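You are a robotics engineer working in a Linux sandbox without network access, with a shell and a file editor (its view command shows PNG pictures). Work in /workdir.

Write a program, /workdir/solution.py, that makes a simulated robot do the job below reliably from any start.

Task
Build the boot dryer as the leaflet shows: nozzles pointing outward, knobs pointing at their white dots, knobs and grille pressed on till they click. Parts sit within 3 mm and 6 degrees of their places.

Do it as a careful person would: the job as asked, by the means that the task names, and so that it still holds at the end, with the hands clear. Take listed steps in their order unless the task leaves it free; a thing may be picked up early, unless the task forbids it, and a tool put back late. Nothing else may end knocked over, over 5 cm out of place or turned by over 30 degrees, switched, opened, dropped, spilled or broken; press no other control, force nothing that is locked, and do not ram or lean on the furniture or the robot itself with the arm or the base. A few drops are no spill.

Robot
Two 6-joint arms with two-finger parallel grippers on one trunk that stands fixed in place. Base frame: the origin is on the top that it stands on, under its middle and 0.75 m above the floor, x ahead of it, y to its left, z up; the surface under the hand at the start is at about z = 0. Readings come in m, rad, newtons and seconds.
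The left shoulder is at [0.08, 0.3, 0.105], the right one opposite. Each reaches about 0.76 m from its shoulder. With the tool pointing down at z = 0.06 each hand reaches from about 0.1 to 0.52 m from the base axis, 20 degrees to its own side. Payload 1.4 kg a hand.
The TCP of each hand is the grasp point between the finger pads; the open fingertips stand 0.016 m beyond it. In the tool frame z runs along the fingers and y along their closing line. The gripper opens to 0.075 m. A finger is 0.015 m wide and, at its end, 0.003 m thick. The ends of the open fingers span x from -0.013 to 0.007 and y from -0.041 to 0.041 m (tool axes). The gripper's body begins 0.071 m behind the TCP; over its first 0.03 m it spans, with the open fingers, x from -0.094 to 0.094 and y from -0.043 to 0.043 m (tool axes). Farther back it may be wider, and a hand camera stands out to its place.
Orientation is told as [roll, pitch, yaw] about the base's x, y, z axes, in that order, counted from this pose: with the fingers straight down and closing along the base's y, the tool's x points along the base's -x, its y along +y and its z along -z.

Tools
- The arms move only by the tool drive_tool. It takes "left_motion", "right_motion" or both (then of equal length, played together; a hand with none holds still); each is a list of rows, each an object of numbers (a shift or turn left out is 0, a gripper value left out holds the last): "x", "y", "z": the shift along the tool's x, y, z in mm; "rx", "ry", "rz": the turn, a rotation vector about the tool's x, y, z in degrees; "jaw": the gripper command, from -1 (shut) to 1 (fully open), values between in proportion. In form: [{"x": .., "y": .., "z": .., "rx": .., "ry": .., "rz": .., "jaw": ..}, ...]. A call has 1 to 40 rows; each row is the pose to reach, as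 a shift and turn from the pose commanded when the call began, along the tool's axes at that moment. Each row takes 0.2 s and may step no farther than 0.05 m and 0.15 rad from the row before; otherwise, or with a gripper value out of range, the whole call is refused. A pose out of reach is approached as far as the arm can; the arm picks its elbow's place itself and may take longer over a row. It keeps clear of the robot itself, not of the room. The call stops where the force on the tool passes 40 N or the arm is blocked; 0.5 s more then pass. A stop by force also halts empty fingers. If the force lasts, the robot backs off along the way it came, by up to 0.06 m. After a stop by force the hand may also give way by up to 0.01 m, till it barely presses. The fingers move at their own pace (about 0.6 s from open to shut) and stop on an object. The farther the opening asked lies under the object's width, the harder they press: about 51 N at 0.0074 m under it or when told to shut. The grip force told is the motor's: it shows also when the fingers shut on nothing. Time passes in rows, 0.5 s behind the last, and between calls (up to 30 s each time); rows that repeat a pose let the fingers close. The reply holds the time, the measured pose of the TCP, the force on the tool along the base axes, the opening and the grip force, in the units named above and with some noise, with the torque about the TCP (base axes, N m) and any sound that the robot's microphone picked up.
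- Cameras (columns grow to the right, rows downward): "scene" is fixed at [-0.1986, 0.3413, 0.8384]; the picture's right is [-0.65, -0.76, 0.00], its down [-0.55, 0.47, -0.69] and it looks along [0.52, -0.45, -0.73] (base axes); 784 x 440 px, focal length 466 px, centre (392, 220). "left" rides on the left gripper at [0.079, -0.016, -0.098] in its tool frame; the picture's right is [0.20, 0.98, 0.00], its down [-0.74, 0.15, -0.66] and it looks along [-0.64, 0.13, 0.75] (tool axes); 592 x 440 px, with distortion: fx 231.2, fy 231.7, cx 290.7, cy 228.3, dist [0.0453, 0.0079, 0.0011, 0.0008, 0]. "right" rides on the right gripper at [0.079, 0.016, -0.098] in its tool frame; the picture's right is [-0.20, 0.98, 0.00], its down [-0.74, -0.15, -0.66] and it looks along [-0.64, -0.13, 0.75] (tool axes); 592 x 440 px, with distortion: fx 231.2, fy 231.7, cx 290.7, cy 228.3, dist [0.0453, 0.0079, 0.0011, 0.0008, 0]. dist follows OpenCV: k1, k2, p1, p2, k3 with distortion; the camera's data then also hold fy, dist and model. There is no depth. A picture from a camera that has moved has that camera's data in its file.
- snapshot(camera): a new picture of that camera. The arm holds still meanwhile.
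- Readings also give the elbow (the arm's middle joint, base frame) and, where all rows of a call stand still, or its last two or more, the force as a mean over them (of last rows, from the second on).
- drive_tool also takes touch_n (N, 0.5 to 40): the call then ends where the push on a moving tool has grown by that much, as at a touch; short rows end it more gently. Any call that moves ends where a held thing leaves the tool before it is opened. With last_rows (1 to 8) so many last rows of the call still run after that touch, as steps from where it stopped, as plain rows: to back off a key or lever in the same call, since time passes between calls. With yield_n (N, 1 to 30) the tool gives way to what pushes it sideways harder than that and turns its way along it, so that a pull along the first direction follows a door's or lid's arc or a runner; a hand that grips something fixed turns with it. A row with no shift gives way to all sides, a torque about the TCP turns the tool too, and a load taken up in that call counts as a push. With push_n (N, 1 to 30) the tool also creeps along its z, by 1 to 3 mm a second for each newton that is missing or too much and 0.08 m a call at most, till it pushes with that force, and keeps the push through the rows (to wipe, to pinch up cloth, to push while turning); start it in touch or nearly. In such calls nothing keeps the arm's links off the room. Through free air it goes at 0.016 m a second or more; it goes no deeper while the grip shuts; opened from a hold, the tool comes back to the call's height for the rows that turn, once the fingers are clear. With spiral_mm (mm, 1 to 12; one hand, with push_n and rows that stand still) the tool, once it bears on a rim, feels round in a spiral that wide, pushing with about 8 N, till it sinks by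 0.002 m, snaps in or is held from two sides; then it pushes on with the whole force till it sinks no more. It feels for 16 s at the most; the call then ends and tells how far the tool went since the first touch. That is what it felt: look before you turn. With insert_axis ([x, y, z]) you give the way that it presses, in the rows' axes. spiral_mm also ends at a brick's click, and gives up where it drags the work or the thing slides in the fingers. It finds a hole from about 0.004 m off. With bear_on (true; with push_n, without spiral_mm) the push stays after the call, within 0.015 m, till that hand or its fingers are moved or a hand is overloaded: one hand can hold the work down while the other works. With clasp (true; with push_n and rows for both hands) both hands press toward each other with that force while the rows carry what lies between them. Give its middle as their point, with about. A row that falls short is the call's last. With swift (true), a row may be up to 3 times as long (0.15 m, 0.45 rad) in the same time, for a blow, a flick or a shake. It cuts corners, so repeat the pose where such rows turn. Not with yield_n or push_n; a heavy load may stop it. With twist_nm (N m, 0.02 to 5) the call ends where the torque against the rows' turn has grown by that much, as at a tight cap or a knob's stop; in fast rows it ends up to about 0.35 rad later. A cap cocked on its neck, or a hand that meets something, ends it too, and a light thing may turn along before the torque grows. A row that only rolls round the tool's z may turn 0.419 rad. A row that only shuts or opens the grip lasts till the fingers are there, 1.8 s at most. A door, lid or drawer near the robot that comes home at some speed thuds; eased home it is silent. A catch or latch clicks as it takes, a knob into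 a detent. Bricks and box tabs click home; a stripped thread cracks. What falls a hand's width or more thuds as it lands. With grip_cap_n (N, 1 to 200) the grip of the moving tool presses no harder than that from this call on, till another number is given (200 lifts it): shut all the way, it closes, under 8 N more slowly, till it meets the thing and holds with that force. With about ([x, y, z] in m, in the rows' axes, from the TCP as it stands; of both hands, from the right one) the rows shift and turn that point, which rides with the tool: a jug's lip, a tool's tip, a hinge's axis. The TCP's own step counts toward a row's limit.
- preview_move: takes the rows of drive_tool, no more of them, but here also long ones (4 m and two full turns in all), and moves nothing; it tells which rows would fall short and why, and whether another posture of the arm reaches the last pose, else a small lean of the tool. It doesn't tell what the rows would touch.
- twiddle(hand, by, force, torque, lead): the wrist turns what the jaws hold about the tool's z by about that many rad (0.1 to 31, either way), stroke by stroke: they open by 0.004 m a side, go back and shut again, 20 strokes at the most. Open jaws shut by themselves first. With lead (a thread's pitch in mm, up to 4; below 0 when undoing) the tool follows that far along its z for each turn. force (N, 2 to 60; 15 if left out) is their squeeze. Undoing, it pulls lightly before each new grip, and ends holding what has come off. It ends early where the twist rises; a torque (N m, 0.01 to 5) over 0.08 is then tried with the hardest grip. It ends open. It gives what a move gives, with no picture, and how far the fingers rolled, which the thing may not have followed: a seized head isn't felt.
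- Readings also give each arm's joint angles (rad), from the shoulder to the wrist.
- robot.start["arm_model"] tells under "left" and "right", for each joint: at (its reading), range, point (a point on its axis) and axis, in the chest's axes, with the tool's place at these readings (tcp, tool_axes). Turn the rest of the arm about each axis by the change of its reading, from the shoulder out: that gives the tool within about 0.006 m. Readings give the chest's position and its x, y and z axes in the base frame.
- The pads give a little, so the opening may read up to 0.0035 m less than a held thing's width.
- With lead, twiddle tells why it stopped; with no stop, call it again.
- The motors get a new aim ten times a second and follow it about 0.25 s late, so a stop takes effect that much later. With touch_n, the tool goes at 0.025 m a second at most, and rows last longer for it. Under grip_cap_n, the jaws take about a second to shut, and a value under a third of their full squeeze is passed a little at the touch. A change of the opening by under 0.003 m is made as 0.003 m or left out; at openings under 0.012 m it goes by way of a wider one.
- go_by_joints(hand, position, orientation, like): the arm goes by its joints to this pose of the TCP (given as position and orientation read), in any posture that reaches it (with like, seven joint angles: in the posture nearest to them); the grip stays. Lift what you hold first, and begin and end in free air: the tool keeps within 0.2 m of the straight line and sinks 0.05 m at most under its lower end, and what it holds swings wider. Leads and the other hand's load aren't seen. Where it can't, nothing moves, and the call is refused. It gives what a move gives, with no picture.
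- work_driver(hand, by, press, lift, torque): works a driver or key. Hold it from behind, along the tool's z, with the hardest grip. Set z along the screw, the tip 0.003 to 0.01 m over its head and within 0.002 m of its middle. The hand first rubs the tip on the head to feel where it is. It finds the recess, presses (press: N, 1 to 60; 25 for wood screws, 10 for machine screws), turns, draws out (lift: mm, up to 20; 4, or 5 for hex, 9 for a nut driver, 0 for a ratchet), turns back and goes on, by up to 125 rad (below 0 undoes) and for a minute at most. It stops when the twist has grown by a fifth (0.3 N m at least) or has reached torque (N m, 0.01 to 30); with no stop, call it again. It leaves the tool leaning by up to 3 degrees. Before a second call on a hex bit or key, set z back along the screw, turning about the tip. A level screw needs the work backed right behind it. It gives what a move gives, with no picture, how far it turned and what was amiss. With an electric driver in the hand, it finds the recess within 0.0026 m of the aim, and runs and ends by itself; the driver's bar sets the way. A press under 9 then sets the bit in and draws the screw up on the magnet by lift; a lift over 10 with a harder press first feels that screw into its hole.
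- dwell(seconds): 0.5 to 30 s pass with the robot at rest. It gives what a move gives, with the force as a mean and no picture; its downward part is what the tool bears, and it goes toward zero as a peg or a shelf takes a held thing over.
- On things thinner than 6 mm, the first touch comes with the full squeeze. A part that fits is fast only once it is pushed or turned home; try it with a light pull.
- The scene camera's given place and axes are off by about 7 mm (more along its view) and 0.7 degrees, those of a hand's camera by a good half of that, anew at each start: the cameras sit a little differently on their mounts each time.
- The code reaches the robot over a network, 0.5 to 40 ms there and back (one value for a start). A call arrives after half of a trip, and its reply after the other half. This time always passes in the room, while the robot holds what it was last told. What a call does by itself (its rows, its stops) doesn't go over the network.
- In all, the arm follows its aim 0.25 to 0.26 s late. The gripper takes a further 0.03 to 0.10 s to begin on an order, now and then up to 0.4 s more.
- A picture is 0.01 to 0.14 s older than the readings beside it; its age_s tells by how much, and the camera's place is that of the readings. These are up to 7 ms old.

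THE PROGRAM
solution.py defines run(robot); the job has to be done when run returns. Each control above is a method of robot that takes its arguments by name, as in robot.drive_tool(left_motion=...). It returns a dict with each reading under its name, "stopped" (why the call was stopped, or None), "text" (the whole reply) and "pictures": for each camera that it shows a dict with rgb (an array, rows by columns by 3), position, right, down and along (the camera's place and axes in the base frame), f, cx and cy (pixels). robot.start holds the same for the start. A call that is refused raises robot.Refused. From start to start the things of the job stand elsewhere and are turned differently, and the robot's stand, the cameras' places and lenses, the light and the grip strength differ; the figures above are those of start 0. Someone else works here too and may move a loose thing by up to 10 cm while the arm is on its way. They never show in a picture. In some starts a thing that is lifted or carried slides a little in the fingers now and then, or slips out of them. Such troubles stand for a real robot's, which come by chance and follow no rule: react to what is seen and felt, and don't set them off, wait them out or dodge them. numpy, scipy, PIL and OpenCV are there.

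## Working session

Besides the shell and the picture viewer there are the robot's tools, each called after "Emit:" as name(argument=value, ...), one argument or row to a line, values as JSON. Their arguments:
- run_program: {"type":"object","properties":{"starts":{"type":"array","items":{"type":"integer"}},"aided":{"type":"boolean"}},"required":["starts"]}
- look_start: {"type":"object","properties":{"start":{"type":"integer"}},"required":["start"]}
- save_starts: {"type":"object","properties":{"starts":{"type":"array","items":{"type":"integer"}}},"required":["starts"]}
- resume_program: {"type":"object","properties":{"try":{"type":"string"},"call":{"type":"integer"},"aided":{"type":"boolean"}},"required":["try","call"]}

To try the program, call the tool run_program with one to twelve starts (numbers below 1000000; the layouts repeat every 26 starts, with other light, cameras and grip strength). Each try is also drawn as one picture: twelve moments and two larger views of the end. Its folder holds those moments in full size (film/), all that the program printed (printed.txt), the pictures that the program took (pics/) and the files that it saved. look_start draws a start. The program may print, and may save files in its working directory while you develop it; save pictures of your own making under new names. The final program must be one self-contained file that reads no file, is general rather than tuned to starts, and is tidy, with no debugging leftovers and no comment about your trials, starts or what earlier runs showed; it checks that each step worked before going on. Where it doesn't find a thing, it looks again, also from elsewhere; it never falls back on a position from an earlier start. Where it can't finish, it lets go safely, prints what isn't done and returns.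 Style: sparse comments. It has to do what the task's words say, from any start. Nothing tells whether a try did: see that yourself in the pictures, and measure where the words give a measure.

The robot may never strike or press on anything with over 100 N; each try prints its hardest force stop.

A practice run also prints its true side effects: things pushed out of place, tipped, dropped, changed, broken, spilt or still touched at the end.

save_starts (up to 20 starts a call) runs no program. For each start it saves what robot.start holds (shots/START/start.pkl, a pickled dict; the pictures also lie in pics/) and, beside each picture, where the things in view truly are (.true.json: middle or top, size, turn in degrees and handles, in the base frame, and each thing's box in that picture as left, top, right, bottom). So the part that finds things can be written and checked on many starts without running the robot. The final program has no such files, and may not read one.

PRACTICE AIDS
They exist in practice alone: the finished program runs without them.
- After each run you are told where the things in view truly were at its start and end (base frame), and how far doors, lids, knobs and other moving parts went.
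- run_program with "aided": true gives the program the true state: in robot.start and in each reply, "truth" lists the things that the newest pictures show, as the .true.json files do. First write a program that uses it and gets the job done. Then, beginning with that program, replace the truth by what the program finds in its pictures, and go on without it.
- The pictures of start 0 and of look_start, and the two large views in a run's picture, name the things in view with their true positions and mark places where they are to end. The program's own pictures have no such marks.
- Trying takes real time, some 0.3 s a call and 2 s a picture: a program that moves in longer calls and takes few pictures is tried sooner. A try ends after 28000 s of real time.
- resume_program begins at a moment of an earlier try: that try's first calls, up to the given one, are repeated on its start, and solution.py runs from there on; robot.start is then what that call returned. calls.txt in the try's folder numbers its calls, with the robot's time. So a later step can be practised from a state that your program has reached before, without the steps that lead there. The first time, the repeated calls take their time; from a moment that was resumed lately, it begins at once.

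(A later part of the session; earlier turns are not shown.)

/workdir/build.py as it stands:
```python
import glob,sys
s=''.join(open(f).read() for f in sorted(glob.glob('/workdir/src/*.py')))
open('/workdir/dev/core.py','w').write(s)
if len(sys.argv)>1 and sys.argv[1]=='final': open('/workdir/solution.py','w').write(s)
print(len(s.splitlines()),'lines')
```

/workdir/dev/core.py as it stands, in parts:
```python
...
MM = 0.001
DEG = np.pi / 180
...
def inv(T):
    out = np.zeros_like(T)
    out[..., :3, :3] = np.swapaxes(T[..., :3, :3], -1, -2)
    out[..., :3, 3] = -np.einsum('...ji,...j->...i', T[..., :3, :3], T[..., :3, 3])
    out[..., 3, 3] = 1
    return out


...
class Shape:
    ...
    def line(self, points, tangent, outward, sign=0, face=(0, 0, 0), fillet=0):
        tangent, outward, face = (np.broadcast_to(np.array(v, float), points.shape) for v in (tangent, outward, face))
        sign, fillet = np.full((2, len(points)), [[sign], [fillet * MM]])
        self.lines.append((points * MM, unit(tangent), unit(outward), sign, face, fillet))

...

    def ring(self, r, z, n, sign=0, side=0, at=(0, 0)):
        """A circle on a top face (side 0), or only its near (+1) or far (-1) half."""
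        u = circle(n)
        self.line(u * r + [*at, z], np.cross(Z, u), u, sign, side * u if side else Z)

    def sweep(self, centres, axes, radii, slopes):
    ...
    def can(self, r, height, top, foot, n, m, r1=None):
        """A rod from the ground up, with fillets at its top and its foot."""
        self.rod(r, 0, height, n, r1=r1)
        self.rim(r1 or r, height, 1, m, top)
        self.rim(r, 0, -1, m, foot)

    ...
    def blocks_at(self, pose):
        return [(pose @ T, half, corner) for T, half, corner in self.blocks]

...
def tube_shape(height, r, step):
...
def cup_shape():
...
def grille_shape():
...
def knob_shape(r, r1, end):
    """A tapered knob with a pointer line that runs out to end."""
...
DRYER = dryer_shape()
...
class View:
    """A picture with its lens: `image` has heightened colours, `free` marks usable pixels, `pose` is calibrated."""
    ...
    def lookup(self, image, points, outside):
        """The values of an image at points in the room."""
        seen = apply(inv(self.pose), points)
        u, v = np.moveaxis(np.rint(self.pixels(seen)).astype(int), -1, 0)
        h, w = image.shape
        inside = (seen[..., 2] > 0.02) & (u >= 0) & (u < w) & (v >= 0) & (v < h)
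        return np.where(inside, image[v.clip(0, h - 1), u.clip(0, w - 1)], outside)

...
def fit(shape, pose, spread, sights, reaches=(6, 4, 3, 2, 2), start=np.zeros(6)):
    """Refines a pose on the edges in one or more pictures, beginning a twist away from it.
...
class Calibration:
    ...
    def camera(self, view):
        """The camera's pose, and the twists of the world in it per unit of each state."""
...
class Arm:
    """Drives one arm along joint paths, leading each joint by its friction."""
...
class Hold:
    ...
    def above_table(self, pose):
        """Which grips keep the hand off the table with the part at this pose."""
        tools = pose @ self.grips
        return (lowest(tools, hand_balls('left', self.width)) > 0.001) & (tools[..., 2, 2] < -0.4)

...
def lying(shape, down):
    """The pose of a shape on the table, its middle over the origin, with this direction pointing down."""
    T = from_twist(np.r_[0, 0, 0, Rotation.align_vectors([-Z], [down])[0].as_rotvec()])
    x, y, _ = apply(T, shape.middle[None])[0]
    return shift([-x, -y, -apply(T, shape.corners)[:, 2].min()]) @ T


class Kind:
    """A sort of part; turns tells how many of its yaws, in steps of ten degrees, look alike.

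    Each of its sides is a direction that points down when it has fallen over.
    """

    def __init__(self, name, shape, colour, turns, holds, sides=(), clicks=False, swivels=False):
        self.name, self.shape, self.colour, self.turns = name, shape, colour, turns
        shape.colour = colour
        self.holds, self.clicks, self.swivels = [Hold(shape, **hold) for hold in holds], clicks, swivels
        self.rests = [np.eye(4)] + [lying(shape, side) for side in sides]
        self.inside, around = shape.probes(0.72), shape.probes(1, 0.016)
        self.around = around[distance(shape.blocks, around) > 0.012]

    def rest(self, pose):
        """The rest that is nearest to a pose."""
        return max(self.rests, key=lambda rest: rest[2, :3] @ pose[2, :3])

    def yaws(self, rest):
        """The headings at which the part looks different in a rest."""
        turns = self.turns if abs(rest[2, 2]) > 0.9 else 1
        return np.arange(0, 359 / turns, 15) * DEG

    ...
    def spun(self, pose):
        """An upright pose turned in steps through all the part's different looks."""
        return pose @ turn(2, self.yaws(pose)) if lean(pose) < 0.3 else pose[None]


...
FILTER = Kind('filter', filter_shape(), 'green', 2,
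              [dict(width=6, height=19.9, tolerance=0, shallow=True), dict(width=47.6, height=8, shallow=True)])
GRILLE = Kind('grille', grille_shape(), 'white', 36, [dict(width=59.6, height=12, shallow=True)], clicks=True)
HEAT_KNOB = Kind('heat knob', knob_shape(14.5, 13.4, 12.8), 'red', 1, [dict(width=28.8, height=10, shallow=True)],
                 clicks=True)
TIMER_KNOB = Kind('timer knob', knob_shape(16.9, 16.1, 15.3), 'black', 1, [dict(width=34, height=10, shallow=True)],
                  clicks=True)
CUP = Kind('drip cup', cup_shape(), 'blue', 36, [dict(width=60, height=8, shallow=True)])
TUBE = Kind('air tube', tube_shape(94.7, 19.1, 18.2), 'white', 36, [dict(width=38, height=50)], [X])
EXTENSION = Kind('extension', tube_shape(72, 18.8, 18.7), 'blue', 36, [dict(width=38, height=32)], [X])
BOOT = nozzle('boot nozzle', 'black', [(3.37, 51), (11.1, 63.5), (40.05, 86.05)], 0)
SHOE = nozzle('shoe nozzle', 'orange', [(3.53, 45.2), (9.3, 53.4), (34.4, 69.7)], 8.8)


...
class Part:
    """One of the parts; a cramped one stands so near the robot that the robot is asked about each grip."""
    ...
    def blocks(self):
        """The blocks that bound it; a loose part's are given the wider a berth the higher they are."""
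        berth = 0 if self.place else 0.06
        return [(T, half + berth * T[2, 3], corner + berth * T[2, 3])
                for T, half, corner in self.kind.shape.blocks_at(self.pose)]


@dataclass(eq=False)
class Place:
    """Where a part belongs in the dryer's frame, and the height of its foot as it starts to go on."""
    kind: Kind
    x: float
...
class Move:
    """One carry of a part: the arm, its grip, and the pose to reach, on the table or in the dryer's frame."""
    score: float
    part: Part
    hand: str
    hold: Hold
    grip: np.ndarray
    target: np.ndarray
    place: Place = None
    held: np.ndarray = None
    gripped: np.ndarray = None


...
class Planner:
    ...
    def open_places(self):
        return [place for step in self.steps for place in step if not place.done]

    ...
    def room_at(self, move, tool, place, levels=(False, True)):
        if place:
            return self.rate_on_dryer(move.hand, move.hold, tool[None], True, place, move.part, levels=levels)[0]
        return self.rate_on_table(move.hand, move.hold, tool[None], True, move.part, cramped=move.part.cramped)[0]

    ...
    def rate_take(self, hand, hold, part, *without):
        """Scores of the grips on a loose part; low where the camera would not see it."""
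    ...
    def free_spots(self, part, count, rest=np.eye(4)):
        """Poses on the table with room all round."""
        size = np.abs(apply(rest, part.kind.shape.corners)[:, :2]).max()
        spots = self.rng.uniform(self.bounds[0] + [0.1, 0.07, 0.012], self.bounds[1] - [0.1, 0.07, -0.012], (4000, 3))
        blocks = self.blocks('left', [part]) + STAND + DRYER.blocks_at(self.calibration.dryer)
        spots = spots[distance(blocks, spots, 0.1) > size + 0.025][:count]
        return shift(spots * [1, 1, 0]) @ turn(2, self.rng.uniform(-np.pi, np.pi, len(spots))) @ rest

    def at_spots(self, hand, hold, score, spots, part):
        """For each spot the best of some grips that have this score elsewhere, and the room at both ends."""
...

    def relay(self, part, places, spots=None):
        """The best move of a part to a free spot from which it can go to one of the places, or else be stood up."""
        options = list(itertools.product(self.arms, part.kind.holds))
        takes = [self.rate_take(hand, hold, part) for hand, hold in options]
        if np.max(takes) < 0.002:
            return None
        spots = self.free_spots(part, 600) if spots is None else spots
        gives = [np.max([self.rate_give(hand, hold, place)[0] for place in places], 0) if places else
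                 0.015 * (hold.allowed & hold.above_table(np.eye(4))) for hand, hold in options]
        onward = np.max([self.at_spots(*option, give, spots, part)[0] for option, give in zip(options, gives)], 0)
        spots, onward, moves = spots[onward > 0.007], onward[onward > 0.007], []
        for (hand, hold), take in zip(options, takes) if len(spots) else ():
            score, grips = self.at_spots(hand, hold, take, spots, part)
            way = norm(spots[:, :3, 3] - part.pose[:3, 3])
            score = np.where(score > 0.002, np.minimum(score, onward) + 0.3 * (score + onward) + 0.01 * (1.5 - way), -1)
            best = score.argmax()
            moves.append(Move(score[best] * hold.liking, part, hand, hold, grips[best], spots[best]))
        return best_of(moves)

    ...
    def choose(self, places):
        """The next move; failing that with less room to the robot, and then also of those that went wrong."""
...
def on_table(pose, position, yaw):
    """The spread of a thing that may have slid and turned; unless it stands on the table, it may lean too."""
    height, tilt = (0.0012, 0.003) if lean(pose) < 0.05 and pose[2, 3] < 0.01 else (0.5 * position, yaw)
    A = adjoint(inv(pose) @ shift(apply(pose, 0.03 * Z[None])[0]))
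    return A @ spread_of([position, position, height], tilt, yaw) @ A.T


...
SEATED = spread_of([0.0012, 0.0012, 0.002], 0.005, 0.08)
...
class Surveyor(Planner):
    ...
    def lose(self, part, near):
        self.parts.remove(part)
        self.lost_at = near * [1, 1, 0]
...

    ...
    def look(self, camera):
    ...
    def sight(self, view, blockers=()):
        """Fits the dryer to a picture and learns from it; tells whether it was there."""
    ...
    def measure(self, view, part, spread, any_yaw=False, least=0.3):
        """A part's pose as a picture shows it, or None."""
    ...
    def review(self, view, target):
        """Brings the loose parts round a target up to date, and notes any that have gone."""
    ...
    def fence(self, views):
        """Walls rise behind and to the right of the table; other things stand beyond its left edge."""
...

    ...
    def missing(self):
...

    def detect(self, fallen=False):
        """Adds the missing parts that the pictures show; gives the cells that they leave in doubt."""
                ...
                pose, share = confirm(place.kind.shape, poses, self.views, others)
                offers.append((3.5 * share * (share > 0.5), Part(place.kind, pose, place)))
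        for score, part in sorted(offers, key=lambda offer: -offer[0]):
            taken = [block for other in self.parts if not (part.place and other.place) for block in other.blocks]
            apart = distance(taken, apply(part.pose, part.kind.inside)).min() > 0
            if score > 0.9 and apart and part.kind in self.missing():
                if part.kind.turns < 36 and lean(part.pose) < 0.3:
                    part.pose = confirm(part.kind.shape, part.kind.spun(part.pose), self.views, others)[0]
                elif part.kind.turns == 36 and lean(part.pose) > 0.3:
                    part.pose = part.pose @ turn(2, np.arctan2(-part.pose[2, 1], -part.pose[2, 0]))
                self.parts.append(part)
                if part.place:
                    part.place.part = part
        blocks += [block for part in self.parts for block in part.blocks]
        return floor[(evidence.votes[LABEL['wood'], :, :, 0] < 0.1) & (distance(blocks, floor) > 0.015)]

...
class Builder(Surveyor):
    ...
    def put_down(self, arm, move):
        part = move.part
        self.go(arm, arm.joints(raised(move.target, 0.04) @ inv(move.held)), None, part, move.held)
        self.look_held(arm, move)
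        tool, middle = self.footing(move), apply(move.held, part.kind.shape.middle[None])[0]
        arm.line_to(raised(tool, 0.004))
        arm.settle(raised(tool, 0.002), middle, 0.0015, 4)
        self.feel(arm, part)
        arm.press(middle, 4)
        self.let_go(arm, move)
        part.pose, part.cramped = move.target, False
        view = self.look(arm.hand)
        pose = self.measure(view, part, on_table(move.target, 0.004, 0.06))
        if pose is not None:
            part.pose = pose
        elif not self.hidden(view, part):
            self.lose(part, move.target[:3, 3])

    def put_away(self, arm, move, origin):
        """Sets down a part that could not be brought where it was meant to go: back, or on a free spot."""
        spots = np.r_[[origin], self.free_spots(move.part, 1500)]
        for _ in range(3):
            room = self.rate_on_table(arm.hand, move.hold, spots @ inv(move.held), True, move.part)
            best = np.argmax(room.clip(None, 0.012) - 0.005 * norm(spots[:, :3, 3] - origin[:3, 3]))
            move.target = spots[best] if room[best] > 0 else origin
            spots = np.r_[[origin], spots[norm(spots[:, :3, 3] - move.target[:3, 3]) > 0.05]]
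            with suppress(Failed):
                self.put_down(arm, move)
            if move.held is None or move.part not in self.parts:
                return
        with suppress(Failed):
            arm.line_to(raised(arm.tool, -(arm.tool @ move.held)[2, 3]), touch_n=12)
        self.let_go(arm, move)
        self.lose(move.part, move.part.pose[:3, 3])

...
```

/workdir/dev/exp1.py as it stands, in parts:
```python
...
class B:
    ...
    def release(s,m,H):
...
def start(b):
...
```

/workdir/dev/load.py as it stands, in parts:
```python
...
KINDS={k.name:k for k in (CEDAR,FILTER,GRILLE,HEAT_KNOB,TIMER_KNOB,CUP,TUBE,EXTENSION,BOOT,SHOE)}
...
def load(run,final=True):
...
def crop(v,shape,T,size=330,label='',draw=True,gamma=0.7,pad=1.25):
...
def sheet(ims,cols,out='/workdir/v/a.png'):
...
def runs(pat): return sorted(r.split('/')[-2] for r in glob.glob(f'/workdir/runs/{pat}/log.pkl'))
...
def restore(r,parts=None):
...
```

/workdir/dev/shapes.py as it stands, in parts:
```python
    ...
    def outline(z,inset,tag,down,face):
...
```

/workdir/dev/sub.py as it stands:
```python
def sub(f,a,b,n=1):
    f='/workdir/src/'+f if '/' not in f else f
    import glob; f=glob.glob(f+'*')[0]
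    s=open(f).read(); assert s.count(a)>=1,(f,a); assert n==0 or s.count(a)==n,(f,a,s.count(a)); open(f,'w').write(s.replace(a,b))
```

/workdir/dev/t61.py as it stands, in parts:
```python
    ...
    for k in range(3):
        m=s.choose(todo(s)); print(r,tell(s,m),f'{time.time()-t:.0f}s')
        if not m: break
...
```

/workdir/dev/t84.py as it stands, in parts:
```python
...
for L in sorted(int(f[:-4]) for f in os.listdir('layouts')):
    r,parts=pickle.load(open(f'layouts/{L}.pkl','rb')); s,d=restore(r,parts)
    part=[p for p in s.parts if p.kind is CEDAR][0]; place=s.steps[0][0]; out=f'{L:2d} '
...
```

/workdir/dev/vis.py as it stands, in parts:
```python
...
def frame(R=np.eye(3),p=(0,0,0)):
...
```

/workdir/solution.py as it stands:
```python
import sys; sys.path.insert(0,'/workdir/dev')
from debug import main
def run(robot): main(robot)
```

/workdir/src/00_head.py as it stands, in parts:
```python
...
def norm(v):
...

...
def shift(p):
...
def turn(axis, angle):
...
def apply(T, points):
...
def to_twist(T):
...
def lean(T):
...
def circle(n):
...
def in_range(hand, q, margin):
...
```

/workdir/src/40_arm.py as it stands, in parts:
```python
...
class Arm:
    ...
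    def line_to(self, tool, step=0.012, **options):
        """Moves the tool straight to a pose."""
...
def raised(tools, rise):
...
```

View /workdir/v/a.png

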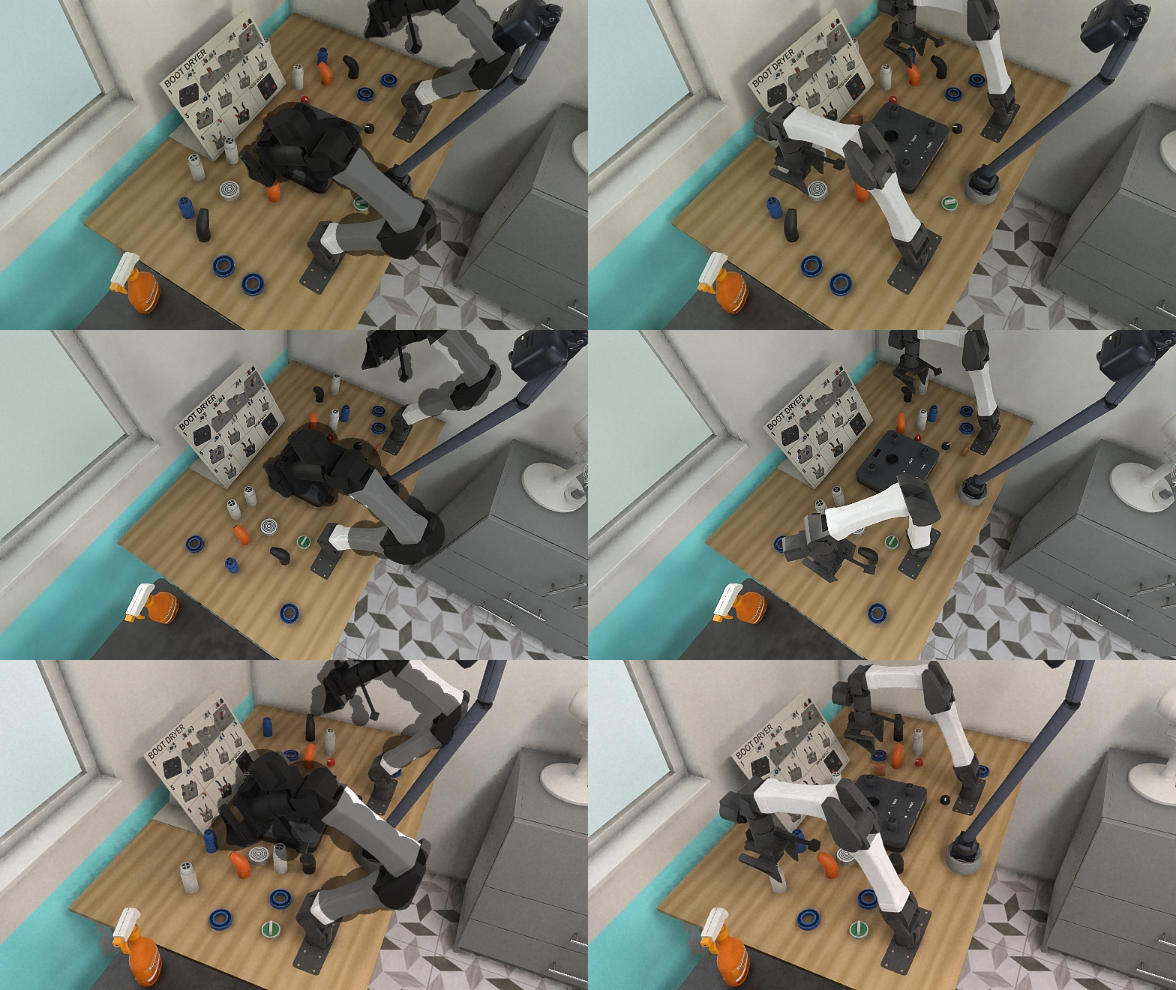

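```bash
cd /workdir/dev; python3 - <<'EOF'
from sub import sub
sub('80',"""        first = View('scene', self.robot.start['pictures']['scene'])
""","""        first = self.look('scene')
""")
sub('80',"""        if self.sight(scene):
            self.views.append(scene)
            first.pose = scene.pose
            self.fence([first, scene])
        for view in self.views:
            view.pose = self.calibration.camera(view)[0]
""","""        if self.sight(scene) or self.sight(first):
            self.views.append(scene)
        for view in [first] + self.views:
            view.pose = self.calibration.camera(view)[0]
        self.fence([first, scene])
""")
sub('80',"""                if stopped or np.abs(arm.q - via).max() > 0.04:
""","""                if stopped or np.ptp(in_range(arm.hand, [arm.q, via], 0.08), axis=0).max() > 0.04:
""")
sub('80',"""any_yaw=False, least=0.3):""","""any_way=False, least=0.3):""")
sub('80',"""        for T in part.kind.spun(found.pose)[1:] if any_yaw else ():
""","""        ways = [*part.kind.spun(view.pose @ found.pose)[1:], *part.kind.flipped(view.pose @ found.pose)]
        for T in back @ np.array(ways) if any_way and ways else ():
""")
EOF
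grep -n "spun\|any_yaw" ../src/*.py
```

```text
../src/60_parts.py:87:    def spun(self, pose):
../src/80_survey.py:110:        ways = [*part.kind.spun(view.pose @ found.pose)[1:], *part.kind.flipped(view.pose @ found.pose)]
../src/80_survey.py:320:                poses = np.r_[place.kind.spun(seat), place.kind.spun(raised(seat, 0.8 * place.depth))]
../src/80_survey.py:328:                    part.pose = confirm(part.kind.shape, part.kind.spun(part.pose), self.views, others)[0]
../src/90_builder.py:28:            others = [near(held, wide) for held in [*swung, *kind.spun(move.gripped)[1:]]]
../src/90_builder.py:50:                pose = self.measure(view, part, spread, any_yaw=not close)
../src/90_builder.py:241:            pose = self.measure(view, part, SEATED, any_yaw=part.kind.swivels, least=0.45)
```

```bash
cd /workdir/dev; python3 - <<'EOF'
from sub import sub
sub('80',"""        ways = [*part.kind.spun(view.pose @ found.pose)[1:], *part.kind.flipped(view.pose @ found.pose)]
        for T in back @ np.array(ways) if any_way and ways else ():
            other = fit(shape, T, 4 * spread, [(view, np.eye(4), blockers)], (6, 4, 3, 2, 2))
            found = other if other.score > found.score + 0.05 * found.count else found
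""","""        others = [fit(shape, back @ pose, 4 * spread, [(view, np.eye(4), blockers)])
                  for pose in (part.lookalikes(view.pose @ found.pose) if any_way else ())]
        found = max([found] + others, key=lambda other: other.score - 0.05 * found.count * (other is not found))
""")
sub('90',"[*swung, *kind.spun(move.gripped)[1:]]","swung")
sub('90',"any_yaw=not close","any_way=not close")
sub('90',"any_yaw=part.kind.swivels","any_way=part.kind.turns == 1")
sub('60','''                for T, half, corner in self.kind.shape.blocks_at(self.pose)]
''','''                for T, half, corner in self.kind.shape.blocks_at(self.pose)]

    def lookalikes(self, pose):
        """Other poses that fill much the same room: turned about the upright axis or, if loose, end for end."""
        flipped = [pose @ shift(2 * height * MM * Z) @ turn(0, np.pi) for height in self.kind.flips if not self.place]
        return np.concatenate([self.kind.spun(way) for way in [pose] + flipped])[1:]
''')
sub('60','''    Each of its sides is a direction that points down when it has fallen over.
''','''    Each of its sides is a direction that points down when it has fallen over. Its flips are the heights (mm)
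    about which it can be turned end for end and keep much of its outline.
''')
sub('60',"""sides=(), clicks=False, swivels=False):
        self.name, self.shape, self.colour, self.turns = name, shape, colour, turns
""","""sides=(X,), flips=(), clicks=False, swivels=False):
        self.name, self.shape, self.colour, self.turns, self.flips = name, shape, colour, turns, flips
""")
sub('60',"""GRILLE = Kind('grille', grille_shape(), 'white', 36, [dict(width=59.6, height=12, shallow=True)], clicks=True)
HEAT_KNOB = Kind('heat knob', knob_shape(14.5, 13.4, 12.8), 'red', 1, [dict(width=28.8, height=10, shallow=True)],
                 clicks=True)
TIMER_KNOB = Kind('timer knob', knob_shape(16.9, 16.1, 15.3), 'black', 1, [dict(width=34, height=10, shallow=True)],
                  clicks=True)
CUP = Kind('drip cup', cup_shape(), 'blue', 36, [dict(width=60, height=8, shallow=True)])
TUBE = Kind('air tube', tube_shape(94.7, 19.1, 18.2), 'white', 36, [dict(width=38, height=50)], [X])
EXTENSION = Kind('extension', tube_shape(72, 18.8, 18.7), 'blue', 36, [dict(width=38, height=32)], [X])
""","""GRILLE = Kind('grille', grille_shape(), 'white', 36, [dict(width=59.6, height=12, shallow=True)],
              flips=[10.8], clicks=True)
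HEAT_KNOB = Kind('heat knob', knob_shape(14.5, 13.4, 12.8), 'red', 1, [dict(width=28.8, height=10, shallow=True)],
                 flips=[9.2], clicks=True)
TIMER_KNOB = Kind('timer knob', knob_shape(16.9, 16.1, 15.3), 'black', 1, [dict(width=34, height=10, shallow=True)],
                  flips=[9.2], clicks=True)
CUP = Kind('drip cup', cup_shape(), 'blue', 36,
           [dict(width=60, height=8, shallow=True), dict(width=60, height=4, shallow=True, rough=True)], flips=[7])
TUBE = Kind('air tube', tube_shape(94.7, 19.1, 18.2), 'white', 36, [dict(width=38, height=50)], flips=[37.4, 47.4])
EXTENSION = Kind('extension', tube_shape(72, 18.8, 18.7), 'blue', 36, [dict(width=38, height=32)], flips=[26, 36])
""")
sub('10','''    def ring(self, r, z, n, sign=0, side=0, at=(0, 0)):
        """A circle on a top face (side 0), or only its near (+1) or far (-1) half."""
        u = circle(n)
        self.line(u * r + [*at, z], np.cross(Z, u), u, sign, side * u if side else Z)
''','''    def ring(self, r, z, n, sign=0, side=0, at=(0, 0)):
        """A circle on a top face or, at no height, on the underside; or only its near (+1) or far (-1) half."""
        u = circle(n)
        self.line(u * r + [*at, z], np.cross(Z, u), u, sign, side * u if side else Z if z else -Z)
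''')
EOF
cd ..; python3 build.py; cd dev; grep -l "DROP" ../runs/*/debug.txt | wc -l; grep -h "DROP\|SKIP" ../runs/03[3-8]*/debug.txt | grep "dri\|gri\|knob\|fil" | wc -l; grep "SKIP" ../runs/03[3-8]*/debug.txt
```

```text
2473 lines
13
43
../runs/038_start211/debug.txt:!! 832:SKIP grille
../runs/038_start211/debug.txt:!! 1598:SKIP timer knob
../runs/038_start211/debug.txt:!! 5576:SKIP boot nozzle
../runs/038_start212/debug.txt:!! 1988:SKIP shoe nozzle
../runs/038_start213/debug.txt:!! 1270:SKIP air tube
../runs/038_start214/debug.txt:!! 1205:SKIP drip cup
../runs/038_start214/debug.txt:!! 1789:SKIP boot nozzle
../runs/038_start216/debug.txt:!! 1202:SKIP cedar block
../runs/038_start216/debug.txt:!! 1578:SKIP filter
../runs/038_start216/debug.txt:!! 3318:SKIP extension
../runs/038_start217/debug.txt:!! 729:SKIP cedar block
../runs/038_start217/debug.txt:!! 1620:SKIP air tube
../runs/038_start220/debug.txt:!! 763:SKIP filter
../runs/038_start220/debug.txt:!! 1618:SKIP drip cup
../runs/038_start222/debug.txt:!! 1212:SKIP grille
../runs/038_start224/debug.txt:!! 411:SKIP cedar block
```

```bash
cd /workdir; for x in 211:grille 211:"timer knob" 214:"drip cup" 216:filter 220:filter 220:"drip cup" 222:grille; do s=${x%%:*}; k=${x#*:}; echo == $s $k; sed -n "/DROP $k/,/SKIP $k/p" runs/038_start$s/debug.txt | grep "DROP\|detect\|measure.*approach $k" | cut -c1-170 | head -7; done
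```

```text
== 211 grille
!! 303:DROP grille at [353.  80. 137.] #57
315s detect: missing [] doubtful 15477 views [58, 59, 60] [('grille', [357.0, 216.0, 0.0], 0)]
    measure 61 approach grille [-2.8  0.7  1.8  0.   0.  -0. ] 0.3 212
    measure 62 approach grille NONE 0.27 212
333s detect: missing [] doubtful 10706 views [64, 65, 66] [('grille', [355.0, 213.0, 1.0], 0)]
    measure 67 approach grille [-1.3  3.   2.   0.   0.  -0. ] 0.3 212
    measure 68 approach grille NONE 0.28 212
== 211 timer knob
!! 942:DROP timer knob at [205. -10. 104.] #172
957s detect: missing ['timer knob'] doubtful 10497 views [173, 174, 175] []
979s detect: missing ['timer knob'] doubtful 4983 views [173, 174, 175, 176, 177, 178] []
1004s detect: missing ['timer knob'] doubtful 2287 views [173, 174, 175, 176, 177, 178, 179, 180, 181] []
1020s detect: missing ['timer knob'] doubtful 1870 views [173, 174, 175, 176, 177, 178, 179, 180, 181, 182, 183, 184] []
1039s detect: missing ['timer knob'] doubtful 1471 views [173, 174, 175, 176, 177, 178, 179, 180, 181, 182, 183, 184, 185, 186, 187] []
1086s detect: missing ['timer knob'] doubtful 3131 views [188, 189, 190, 191, 192, 193, 194, 195, 196, 197] []
== 214 drip cup
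!! 496:DROP drip cup at [335. 368. 144.] #88
505s detect: missing ['drip cup'] doubtful 16625 views [89, 90, 91] []
522s detect: missing [] doubtful 6781 views [89, 90, 91, 92, 93, 94] [('drip cup', [285.0, 458.0, -0.0], 0)]
    measure 95 approach drip cup [-0.   0.5  0.3  0.  -0.1  0. ] 0.89 192
    measure 96 approach drip cup [ 0.6  0.4 -0.  -0.  -0.1 -0. ] 0.9 192
    measure 101 approach drip cup [-0.8  0.5  1.4 -0.  -0.1 -0. ] 0.9 192
    measure 102 approach drip cup [ 0.5  0.5 -0.3 -0.  -0.1 -0. ] 0.9 192
== 216 filter
!! 399:DROP filter at [301. -76. 192.] #60
410s detect: missing ['filter'] doubtful 13965 views [61, 62, 63] [('cedar block', [521.0, 81.0, 7.0], 90)]
434s detect: missing ['filter'] doubtful 5741 views [61, 62, 63, 64, 65, 66] []
450s detect: missing ['filter'] doubtful 3038 views [61, 62, 63, 64, 65, 66, 67, 68, 69] []
468s detect: missing ['filter'] doubtful 2669 views [61, 62, 63, 64, 65, 66, 67, 68, 69, 70, 71, 72] []
492s detect: missing ['filter'] doubtful 1354 views [61, 62, 63, 64, 65, 66, 67, 68, 69, 70, 71, 72, 73, 74, 75] []
565s detect: missing ['cedar block', 'filter'] doubtful 15644 views [84, 85, 86] []
== 220 filter
!! 329:DROP filter at [227.  67. 337.] #62
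349s detect: missing ['filter'] doubtful 11589 views [63, 64, 65] []
370s detect: missing ['filter'] doubtful 5709 views [63, 64, 65, 66, 67, 68] []
380s detect: missing ['filter'] doubtful 2394 views [63, 64, 65, 66, 67, 68, 69, 70, 71] []
398s detect: missing ['filter'] doubtful 1467 views [63, 64, 65, 66, 67, 68, 69, 70, 71, 72, 73, 74] []
418s detect: missing ['filter'] doubtful 1181 views [63, 64, 65, 66, 67, 68, 69, 70, 71, 72, 73, 74, 75, 76, 77] []
459s detect: missing ['filter'] doubtful 3280 views [78, 79, 80, 81, 82, 83, 84, 85, 86, 87] []
== 220 drip cup
!! 943:DROP drip cup at [ 354. -443.  137.] #176
953s detect: missing [] doubtful 15490 views [177, 178, 179] [('drip cup', [274.0, -568.0, -0.0], 0)]
    measure 180 approach drip cup [  5.4 -11.9  -0.8  -0.    0.    0. ] 0.32 192
    measure 181 approach drip cup NONE 0.26 192
976s detect: missing [] doubtful 15286 views [183, 184, 185] [('drip cup', [279.0, -579.0, -1.0], 0)]
    measure 186 approach drip cup [-2.6  1.   2.1  0.  -0.   0. ] 0.9 192
    measure 188 approach drip cup [ 0.7 -0.1  0.5  0.  -0.   0. ] 0.9 192
== 222 grille
!! 976:DROP grille at [307.  26. 121.] #136
1000s detect: missing [] doubtful 11902 views [137, 138, 139] [('grille', [371.0, 72.0, 0.0], 0)]
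    measure 140 approach grille NONE 0.27 158
1024s detect: missing [] doubtful 8501 views [142, 143, 144] [('grille', [372.0, 72.0, 1.0], 0)]
    measure 145 approach grille NONE 0.28 162
1051s detect: missing ['grille'] doubtful 8081 views [147, 148, 149] []
1069s detect: missing ['grille'] doubtful 3809 views [147, 148, 149, 150, 151, 152] []
```

```bash
cd /workdir/dev; cat > t100.py <<'EOF'
from load import *
ims=[]
for s,ns in ((211,(61,62,68)),(222,(140,145)),(220,(180,181))):
    d=load(f'038_start{s}',False)
    for n in ns:
        v=d['views'][n]; name,T,who,share=[x for x in v.notes if x[2]=='approach'][0]
        ims.append(crop(v,KINDS[name].shape,T,label=f'{s} {n} {share:.2f}',pad=1.6,draw=False))
ims.append(ims[0]*0)
sheet(ims,4)
EOF
python3 t100.py; cd ..; for s in 214 220; do grep -B30 "SKIP drip" runs/038_start$s/debug.txt | grep "DROP\|detect\|CARRY\|!!" | cut -c1-150 | tail -4; grep "DROP drip" runs/038_start$s/debug.txt; done
```

```text
1160s detect: missing ['drip cup'] doubtful 2118 views [178, 179, 180, 181, 182, 183, 184, 185, 186, 187, 188, 189, 190, 191, 192, 193] []
1178s detect: missing ['drip cup'] doubtful 2014 views [178, 179, 180, 181, 182, 183, 184, 185, 186, 187, 188, 189, 190, 191, 192, 193, 194, 195, 196]
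1205s detect: missing ['drip cup'] doubtful 1624 views [178, 179, 180, 181, 182, 183, 184, 185, 186, 187, 188, 189, 190, 191, 192, 193, 194, 195, 196,
!! 1205:SKIP drip cup
!! 496:DROP drip cup at [335. 368. 144.] #88
1577s detect: missing ['drip cup'] doubtful 1275 views [282, 283, 284, 285, 286, 287, 288, 289, 290, 291, 292, 293, 294, 295, 296, 297] []
1597s detect: missing ['drip cup'] doubtful 1201 views [282, 283, 284, 285, 286, 287, 288, 289, 290, 291, 292, 293, 294, 295, 296, 297, 298, 299, 300]
1618s detect: missing ['drip cup'] doubtful 1111 views [282, 283, 284, 285, 286, 287, 288, 289, 290, 291, 292, 293, 294, 295, 296, 297, 298, 299, 300,
!! 1618:SKIP drip cup
!! 943:DROP drip cup at [ 354. -443.  137.] #176
```

View /workdir/v/a.png

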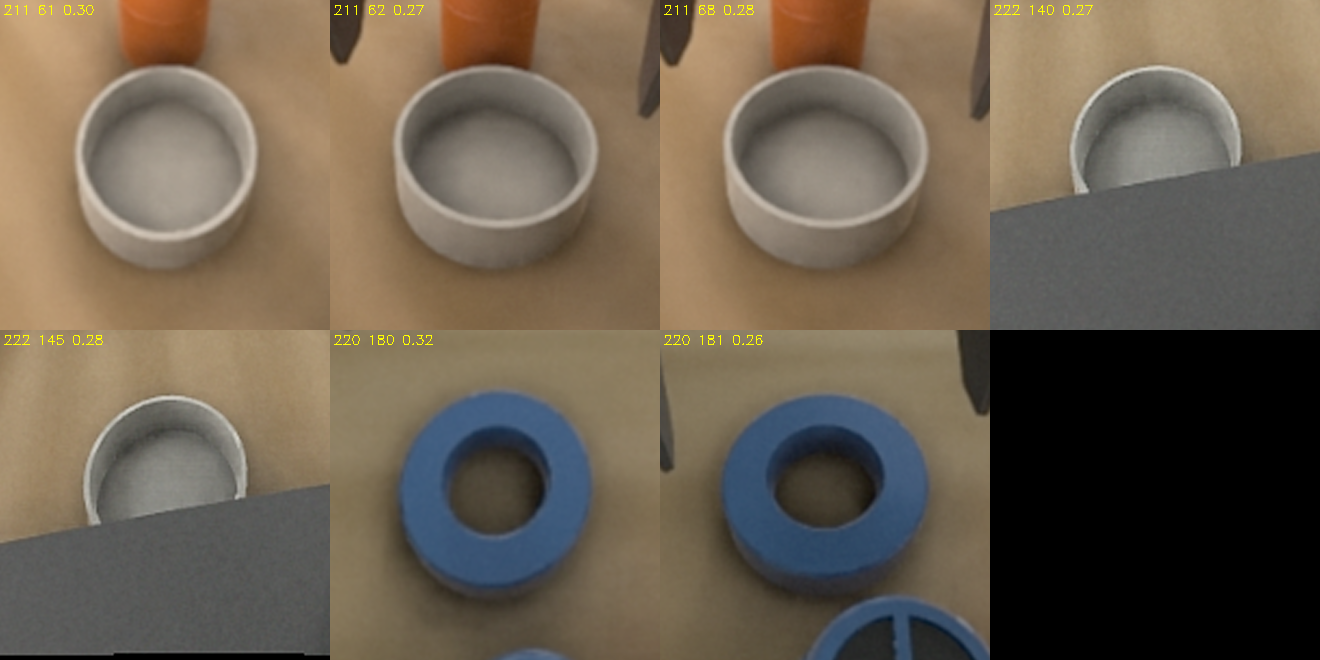

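```bash
cd /workdir/dev; python3 - <<'EOF'
from sub import sub
sub('10',"""    s.ring(hole, 14, 40, 1)
""","""    s.ring(hole, 14, 40, 1)
    s.ring(hole, 0, 40)
""")
sub('10',"""    s.can(29.87, height, 2.5, 0.4, 6, 56)
""","""    s.can(29.87, height, 2.5, 0.4, 6, 56)
    s.ring(27.2, 0, 48, 1)
""")
EOF
cd ..; python3 build.py; cd dev; cat > t101.py <<'EOF'
from load import *
import time
def trial(s,v,name,T,placed=False):
    kind=KINDS[name]; pose=v.pose@T; part=Part(kind,pose,Place(kind,0,0,0,0) if placed else None); back=inv(v.pose)
    spread=SEATED if placed else on_table(pose,0.005,0.04 if lean(pose)<0.05 else 0.12); bl=[(DRYER,back@s)]
    f=fit(kind.shape,T,4*spread,[(v,np.eye(4),bl)]); res=[]
    for P in part.lookalikes(v.pose@f.pose):
        o=fit(kind.shape,back@P,4*spread,[(v,np.eye(4),bl)]); ang=norm(to_twist(inv(f.pose)@o.pose)[3:])/DEG
        if ang>10: res.append(((o.score-f.score)/max(f.count,1),ang,o.share,lean(inv(f.pose)@o.pose)>2))
    return f,max(res) if res else None
if sys.argv[1]=='true':
    for r,ns in (('038_start211',(61,62,68)),('038_start222',(140,145)),('038_start220',(180,181)),('043_start239',(108,109,114,116,118,120,154,164))):
        d=load(r,False)
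        for n in ns:
            v=d['views'][n]; name,T,who,share=[x for x in v.notes if x[2]=='approach'][0]
            f,b=trial(d['dryer'],v,name,T); print(r,n,name,round(f.share,2),f.count,np.round(b,2).tolist())
else:
    rows=[]
    for r in runs(sys.argv[1]):
        d=load(r,False); last=-5
        for n,m in enumerate(d['meta']):
            for name,T,who,share in m['notes']:
                first=who=='approach' and n!=last+1
                if who=='approach' and first: last=n
                if first or who=='inspect' and KINDS[name].turns==1:
                    placed=who=='inspect' or (m['pose']@T)[2,3]>0.035; t=time.time()
                    f,b=trial(d['dryer'],d['views'][n],name,T,placed)
                    if b: rows.append((round(b[0],2),r,n,name,who,round(f.share,2),f.count,round(b[1]),round(b[2],2),b[3],round(time.time()-t,1)))
    print(len(rows),'mean time',np.mean([x[-1] for x in rows]))
    for x in sorted(rows,reverse=True)[:22]: print(*x)
EOF
python3 t101.py true; time python3 t101.py '043*'
```

```text
2475 lines
038_start211 61 grille 0.3 212 [0.27, 179.94, 0.74, 1.0]
038_start211 62 grille 0.27 212 [0.27, 179.92, 0.67, 1.0]
038_start211 68 grille 0.28 212 [0.26, 179.92, 0.68, 1.0]
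038_start222 140 grille 0.27 158 [0.32, 179.99, 0.85, 1.0]
038_start222 145 grille 0.28 162 [0.3, 179.99, 0.85, 1.0]
038_start220 180 drip cup 0.32 192 [0.12, 180.0, 0.5, 1.0]
038_start220 181 drip cup 0.26 192 [0.13, 179.99, 0.42, 1.0]
043_start239 108 air tube 0.63 113 [0.05, 179.94, 0.81, 1.0]
043_start239 109 air tube 0.53 108 [0.23, 179.85, 0.7, 1.0]
043_start239 114 air tube 0.5 70 [0.03, 179.41, 0.71, 1.0]
043_start239 116 air tube 0.48 68 [-0.01, 179.61, 0.66, 1.0]
043_start239 118 air tube 0.69 109 [0.16, 179.86, 0.85, 1.0]
043_start239 120 air tube 0.32 85 [0.19, 179.77, 0.72, 1.0]
043_start239 154 air tube 0.35 127 [0.16, 179.96, 0.55, 1.0]
043_start239 164 air tube 0.34 126 [0.16, 179.97, 0.54, 1.0]
375 mean time 0.17493333333333336
0.44 043_start239 202 air tube approach 0.29 128 180 0.81 True 0.1
0.44 043_start239 190 air tube approach 0.31 126 180 0.81 True 0.1
0.21 043_start239 148 air tube approach 0.35 54 179 0.71 True 0.1
0.19 043_start239 120 air tube approach 0.32 85 180 0.72 True 0.1
0.18 043_start239 142 air tube approach 0.33 83 180 0.74 True 0.1
0.16 043_start239 164 air tube approach 0.34 126 180 0.54 True 0.1
0.16 043_start239 154 air tube approach 0.35 127 180 0.55 True 0.1
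0.16 043_start239 118 air tube approach 0.69 109 180 0.85 True 0.1
0.13 043_start239 180 air tube approach 0.36 127 180 0.53 True 0.1
0.11 043_start239 170 air tube approach 0.38 127 180 0.54 True 0.1
0.11 043_start239 140 air tube approach 0.69 112 180 0.86 True 0.1
0.05 043_start239 108 air tube approach 0.63 113 180 0.81 True 0.1
0.03 043_start239 114 air tube approach 0.5 70 179 0.71 True 0.1
0.02 043_start239 136 air tube approach 0.51 70 180 0.73 True 0.1
0.01 043_start240 58 timer knob inspect 0.36 23 15 0.37 False 0.2
0.0 043_start239 48 heat knob approach 0.0 0 180 0.0 True 0.1
-0.01 043_start236 175 shoe nozzle inspect 0.59 108 162 0.64 False 0.3
-0.04 043_start244 157 boot nozzle inspect 0.67 64 151 0.61 False 0.2
-0.05 043_start242 197 shoe nozzle inspect 0.69 91 15 0.74 False 0.2
-0.06 043_start243 170 shoe nozzle inspect 0.86 82 26 0.71 False 0.3
-0.08 043_start244 40 filter approach 0.76 118 179 0.76 False 0.1
-0.08 043_start243 34 filter approach 0.87 121 179 0.86 False 0.1
real	1m5.208s
user	1m4.371s
sys	0m1.898s
```

```bash
cd /workdir/dev; python3 - <<'EOF'
from sub import sub
sub('90',"any_way=not close)","any_way=not close or lean(planned) > 0.3)")
sub('90',"""                    self.lose(part, part.pose[:3, 3])
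                    arm.line_to(lookout)
                    return False
                part.pose = part.pose if pose is None else pose
            tool = part.pose @ move.grip
            if not close:
                self.review(view, part)
                if self.lost_at is not None or norm(to_twist(inv(planned) @ part.pose)[3:]) > 12 * DEG:
                    return False
                if self.room_at(move, tool, part.place, [level]) < -0.001:
                    return False
""","""                    self.lose(part, part.pose[:3, 3])
                part.pose = part.pose if pose is None else pose
            if part not in self.parts or norm(to_twist(inv(planned) @ part.pose)[3:]) > 12 * DEG:
                arm.line_to(lookout)
                return False
            tool = part.pose @ move.grip
            if not close:
                self.review(view, part)
                if self.lost_at is not None or self.room_at(move, tool, part.place, [level]) < -0.001:
                    return False
""")
sub('65',"""            for part in parts:
                if lean(part.pose) > 0.3:
                    yield self.relay(part, [], self.free_spots(part, 600, kind.rest(part.pose)))
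""","""            for fall, part in itertools.product((0, 0.006, 0.012), parts):
                if lean(part.pose) > 0.3 and fall:
                    yield self.relay(part, free, raised(self.free_spots(part, 600), fall))
            for fall, part in itertools.product((0, 0.006, 0.012), parts):
                if lean(part.pose) > 0.3:
                    yield self.relay(part, [], raised(self.free_spots(part, 600, kind.rest(part.pose)), fall))
""")
EOF
cd ..; python3 build.py; cd dev; cat > t102.py <<'EOF'
from load import *
import time
Arm.reaches=lambda self,tool,gap: True
L=int(sys.argv[1]); r,parts=pickle.load(open(f'layouts/{L}.pkl','rb'))
for kind in (CUP,GRILLE,HEAT_KNOB,FILTER,TUBE,EXTENSION)[int(sys.argv[2])::2]:
  for side in (Z,X):
    if kind is FILTER and side is Z: side=np.array([0,0.6,0.8])
    s,d=restore(r,parts); same=[p for p in s.parts if p.kind is kind]; part=same[0]; s.parts=[p for p in s.parts if p not in same[1:]]
    part.pose=shift(part.pose[:3,3])@turn(2,1.0)@lying(kind.shape,side); place=[p for p in s.open_places() if p.kind is kind][:1]; out=f'{kind.name} {side}:'; t=time.time()
    for _ in range(5):
        m=s.choose(place)
        if not m: out+=' NONE'; break
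        w=lambda T: round(180-lean(T@m.grip)/DEG)
        if m.place: out+=f' place({w(part.pose)},{w(m.target)})'; break
        fall=apply(m.target,kind.shape.corners)[:,2].min(); out+=f' relay({w(part.pose)},{w(m.target)} h{kind.holds.index(m.hold)} lean {lean(m.target)/DEG:.0f} fall {fall*1000:.0f})'; part.pose=raised(m.target,-fall)
    print(out,f'{time.time()-t:.0f}s',flush=True)
EOF
(python3 t102.py 5 0 > /tmp/a.txt 2>&1 & python3 t102.py 5 1 > /tmp/b.txt 2>&1; wait); cat /tmp/a.txt /tmp/b.txt
```

```text
2477 lines
drip cup [0. 0. 1.]: NONE 86s
drip cup [1. 0. 0.]: relay(55,42 h0 lean 0 fall 12) place(0,0) 15s
heat knob [0. 0. 1.]: NONE 70s
heat knob [1. 0. 0.]: relay(10,10 h0 lean 90 fall 12) relay(12,12 h0 lean 90 fall 12) relay(42,42 h0 lean 90 fall 12) relay(30,30 h0 lean 90 fall 12) relay(36,36 h0 lean 90 fall 12) 86s
air tube [0. 0. 1.]: relay(42,49 h0 lean 90 fall 0) place(36,54) 17s
air tube [1. 0. 0.]: relay(12,12 h0 lean 90 fall 0) place(36,54) 17s
grille [0. 0. 1.]: NONE 73s
grille [1. 0. 0.]: relay(12,12 h0 lean 90 fall 0) place(48,42) 18s
filter [0.  0.6 0.8]: NONE 57s
filter [1. 0. 0.]: relay(42,48 h0 lean 0 fall 0) place(6,6) 5s
extension [0. 0. 1.]: NONE 56s
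extension [1. 0. 0.]: relay(31,31 h0 lean 90 fall 0) place(24,66) 13s
```

```bash
cd /workdir/dev; python3 - <<'EOF'
from sub import sub
sub('65',"""            for fall, part in itertools.product((0, 0.006, 0.012), parts):
                if lean(part.pose) > 0.3 and fall:
                    yield self.relay(part, free, raised(self.free_spots(part, 600), fall))
            for fall, part in itertools.product((0, 0.006, 0.012), parts):
                if lean(part.pose) > 0.3:
                    yield self.relay(part, [], raised(self.free_spots(part, 600, kind.rest(part.pose)), fall))
""","""            for ease, part in itertools.product(range(3), [part for part in parts if lean(part.pose) > 0.3]):
                yield self.relay(part, free, ease=ease)
                yield self.relay(part, [], self.free_spots(part, 600, kind.rest(part.pose)), ease)
""")
sub('65',"def relay(self, part, places, spots=None):","def relay(self, part, places, spots=None, ease=0):")
sub('65',"""        options = list(itertools.product(self.arms, part.kind.holds))
        takes = [self.rate_take(hand, hold, part) for hand, hold in options]
""","""        kind, options = part.kind, list(itertools.product(self.arms, part.kind.holds))
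        takes = [self.rate_take(hand, hold, part) for hand, hold in options]
""")
sub('65',"hold.above_table(np.eye(4))) for","hold.above_table(kind.release(np.eye(4), ease))) for")
sub('65',"""        for (hand, hold), take in zip(options, takes) if len(spots) else ():
            score, grips = self.at_spots(hand, hold, take, spots, part)
""","""        rolls = turn(2, np.arange(0, 360, 30 if lean(part.pose) > 2 else 360) * DEG)
        for ((hand, hold), take), roll in itertools.product(zip(options, takes), rolls) if len(spots) else ():
            targets = spots @ kind.release(kind.rest(spots[0]), ease) @ roll
            score, grips = self.at_spots(hand, hold, take, targets, part)
""")
sub('65',"grips[best], spots[best]))","grips[best], targets[best], spot=spots[best]))")
sub('65','''    """One carry of a part: the arm, its grip, and the pose to reach, on the table or in the dryer's frame."""
''','''    """One carry of a part: the arm, its grip, and the pose to reach, on the table or in the dryer's frame.

    Let go on the table, the part settles at the pose `spot`.
    """
''')
sub('65',"""    place: Place = None
    held:""","""    place: Place = None
    spot: np.ndarray = None
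    held:""")
sub('90',"""        part.pose, part.cramped = move.target, False
        view = self.look(arm.hand)
        pose = self.measure(view, part, on_table(move.target, 0.004, 0.06))
""","""        part.pose, part.cramped = move.spot, False
        view = self.look(arm.hand)
        pose = self.measure(view, part, on_table(move.spot, 0.004, 0.06))
""")
sub('90',"self.lose(part, move.target[:3, 3])","self.lose(part, move.spot[:3, 3])")
sub('90',"move.target = spots[best] if","move.target = move.spot = spots[best] if")
sub('60','''    def yaws(self, rest):''','''    def release(self, rest, ease):
        """How far off a rest the part may be let go, with an ease from 0 to 2: aslant if it is round, and high."""
        tipping = np.arctan2(self.holds[0].width / 2, self.flips[0] * MM) if self.flips and ease else 0
        T = turn(1, min(0.6 * abs(lean(rest) - tipping), 0.4) * (tipping > 0)) @ rest
        return inv(rest) @ raised(T, 0.005 * ease - apply(T, self.shape.corners)[:, 2].min())

    def yaws(self, rest):''')
sub('80',"elif part.kind.turns == 36 and lean(part.pose) > 0.3:","elif part.kind.flips and lean(part.pose) > 0.3:")
EOF
cd ..; python3 build.py; cd dev; sed -i 's/part.pose=raised(m.target,-fall)/part.pose=m.spot/' t102.py; (python3 t102.py 5 0 > /tmp/a.txt 2>&1 & python3 t102.py 5 1 > /tmp/b.txt 2>&1; wait); cat /tmp/a.txt /tmp/b.txt
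```

```text
2486 lines
drip cup [0. 0. 1.]: relay(42,48 h1 lean 90 fall -1) place(48,42) 15s
drip cup [1. 0. 0.]: relay(31,31 h0 lean 90 fall 0) place(48,42) 14s
heat knob [0. 0. 1.]: relay(24,46 h0 lean 110 fall 5) relay(24,43 h0 lean 23 fall 5) place(24,24) 47s
heat knob [1. 0. 0.]: relay(10,22 h0 lean 110 fall 5) relay(24,43 h0 lean 23 fall 5) place(12,12) 46s
air tube [0. 0. 1.]: relay(48,42 h0 lean 90 fall -0) place(36,54) 17s
air tube [1. 0. 0.]: relay(12,12 h0 lean 90 fall 0) place(36,54) 15s
grille [0. 0. 1.]: relay(42,48 h0 lean 90 fall -1) place(48,42) 14s
grille [1. 0. 0.]: relay(16,16 h0 lean 90 fall 0) place(48,42) 13s
filter [0.  0.6 0.8]: relay(17,43 h1 lean 90 fall -0) relay(42,48 h0 lean 0 fall 0) place(6,6) 18s
filter [1. 0. 0.]: relay(42,48 h0 lean 0 fall 0) place(6,6) 6s
extension [0. 0. 1.]: relay(54,37 h0 lean 90 fall -0) place(6,84) 10s
extension [1. 0. 0.]: relay(26,26 h0 lean 90 fall 0) place(24,66) 10s
```

```bash
cd /workdir/dev; python3 - <<'EOF'
from sub import sub
sub('60',"""dict(width=47.6, height=8, shallow=True)])""","""dict(width=47.6, height=8, shallow=True)],
              [X, (0, 0.6, 0.8)])""")
sub('60','''        """The rest that is nearest to a pose."""
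        return max(self.rests, key=lambda rest: rest[2, :3] @ pose[2, :3])''','''        """The rest, on its foot or a side, that is nearest to a pose."""
        return max((rest for rest in self.rests if lean(rest) < 2), key=lambda rest: rest[2, :3] @ pose[2, :3])''')
EOF
cd ..; python3 build.py; cd dev; cat > t103.py <<'EOF'
from load import *
ims=[]
for r,first in (('038_start211',173),('038_start216',61),('038_start220',63),('038_start214',178),('038_start220',282),('038_start211',58),('038_start220',177)):
    d=load(r); sts=[x for x in d['states'] if x['views'] and x['views'][0]==first]
    for st in (sts[0],sts[-1]):
        s,_=restore(r,st['parts']); s.views=[d['views'][n] for n in st['views']]; n0=len(s.parts); miss=[k.name for k in s.missing()]
        s.detect(True); print(r,len(s.views),miss,[(p.kind.name,(p.pose[:3,3]*1000).round().tolist(),round(lean(p.pose)/DEG)) for p in s.parts[n0:]],flush=True)
        for p in s.parts[n0:]:
            vs=[v for v in s.views if v.lookup(v.free,p.pose[None,:3,3],0)[0]]
            if vs:
                v=min(vs,key=lambda v:norm((v.pose-p.pose)[:3,3])); ims.append(crop(v,p.kind.shape,inv(v.pose)@p.pose,size=220,label=f'{r[-3:]} {p.kind.name} {lean(p.pose)/DEG:.0f}',pad=2))
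sheet(ims,6)
EOF
time python3 t103.py
```

```text
2487 lines
038_start211 3 ['grille', 'timer knob'] [('grille', [338.0, 166.0, 19.0], 42), ('timer knob', [138.0, -73.0, 16.0], 84)]
038_start211 15 ['grille', 'timer knob'] [('timer knob', [138.0, -73.0, 16.0], 84), ('grille', [354.0, 212.0, 7.0], 34)]
038_start216 3 ['cedar block', 'filter'] []
038_start216 15 ['filter'] []
038_start220 3 ['filter'] [('filter', [243.0, 140.0, 24.0], 89)]
038_start220 15 ['filter'] [('filter', [242.0, 140.0, 25.0], 90)]
038_start214 10 ['drip cup'] [('drip cup', [203.0, -423.0, 29.0], 90)]
038_start214 22 ['drip cup'] [('drip cup', [215.0, -430.0, 28.0], 89)]
038_start220 10 ['filter', 'drip cup'] [('drip cup', [279.0, -579.0, -1.0], 0)]
038_start220 22 ['filter', 'drip cup'] [('drip cup', [279.0, -579.0, -1.0], 0)]
038_start211 3 ['grille'] [('grille', [354.0, 220.0, 32.0], 146)]
038_start211 3 ['grille'] [('grille', [354.0, 220.0, 32.0], 146)]
038_start220 3 ['filter', 'drip cup'] [('drip cup', [288.0, -553.0, 27.0], 93)]
038_start220 3 ['filter', 'drip cup'] [('drip cup', [288.0, -553.0, 27.0], 93)]
real	6m45.853s
user	6m37.027s
sys	0m6.588s
```

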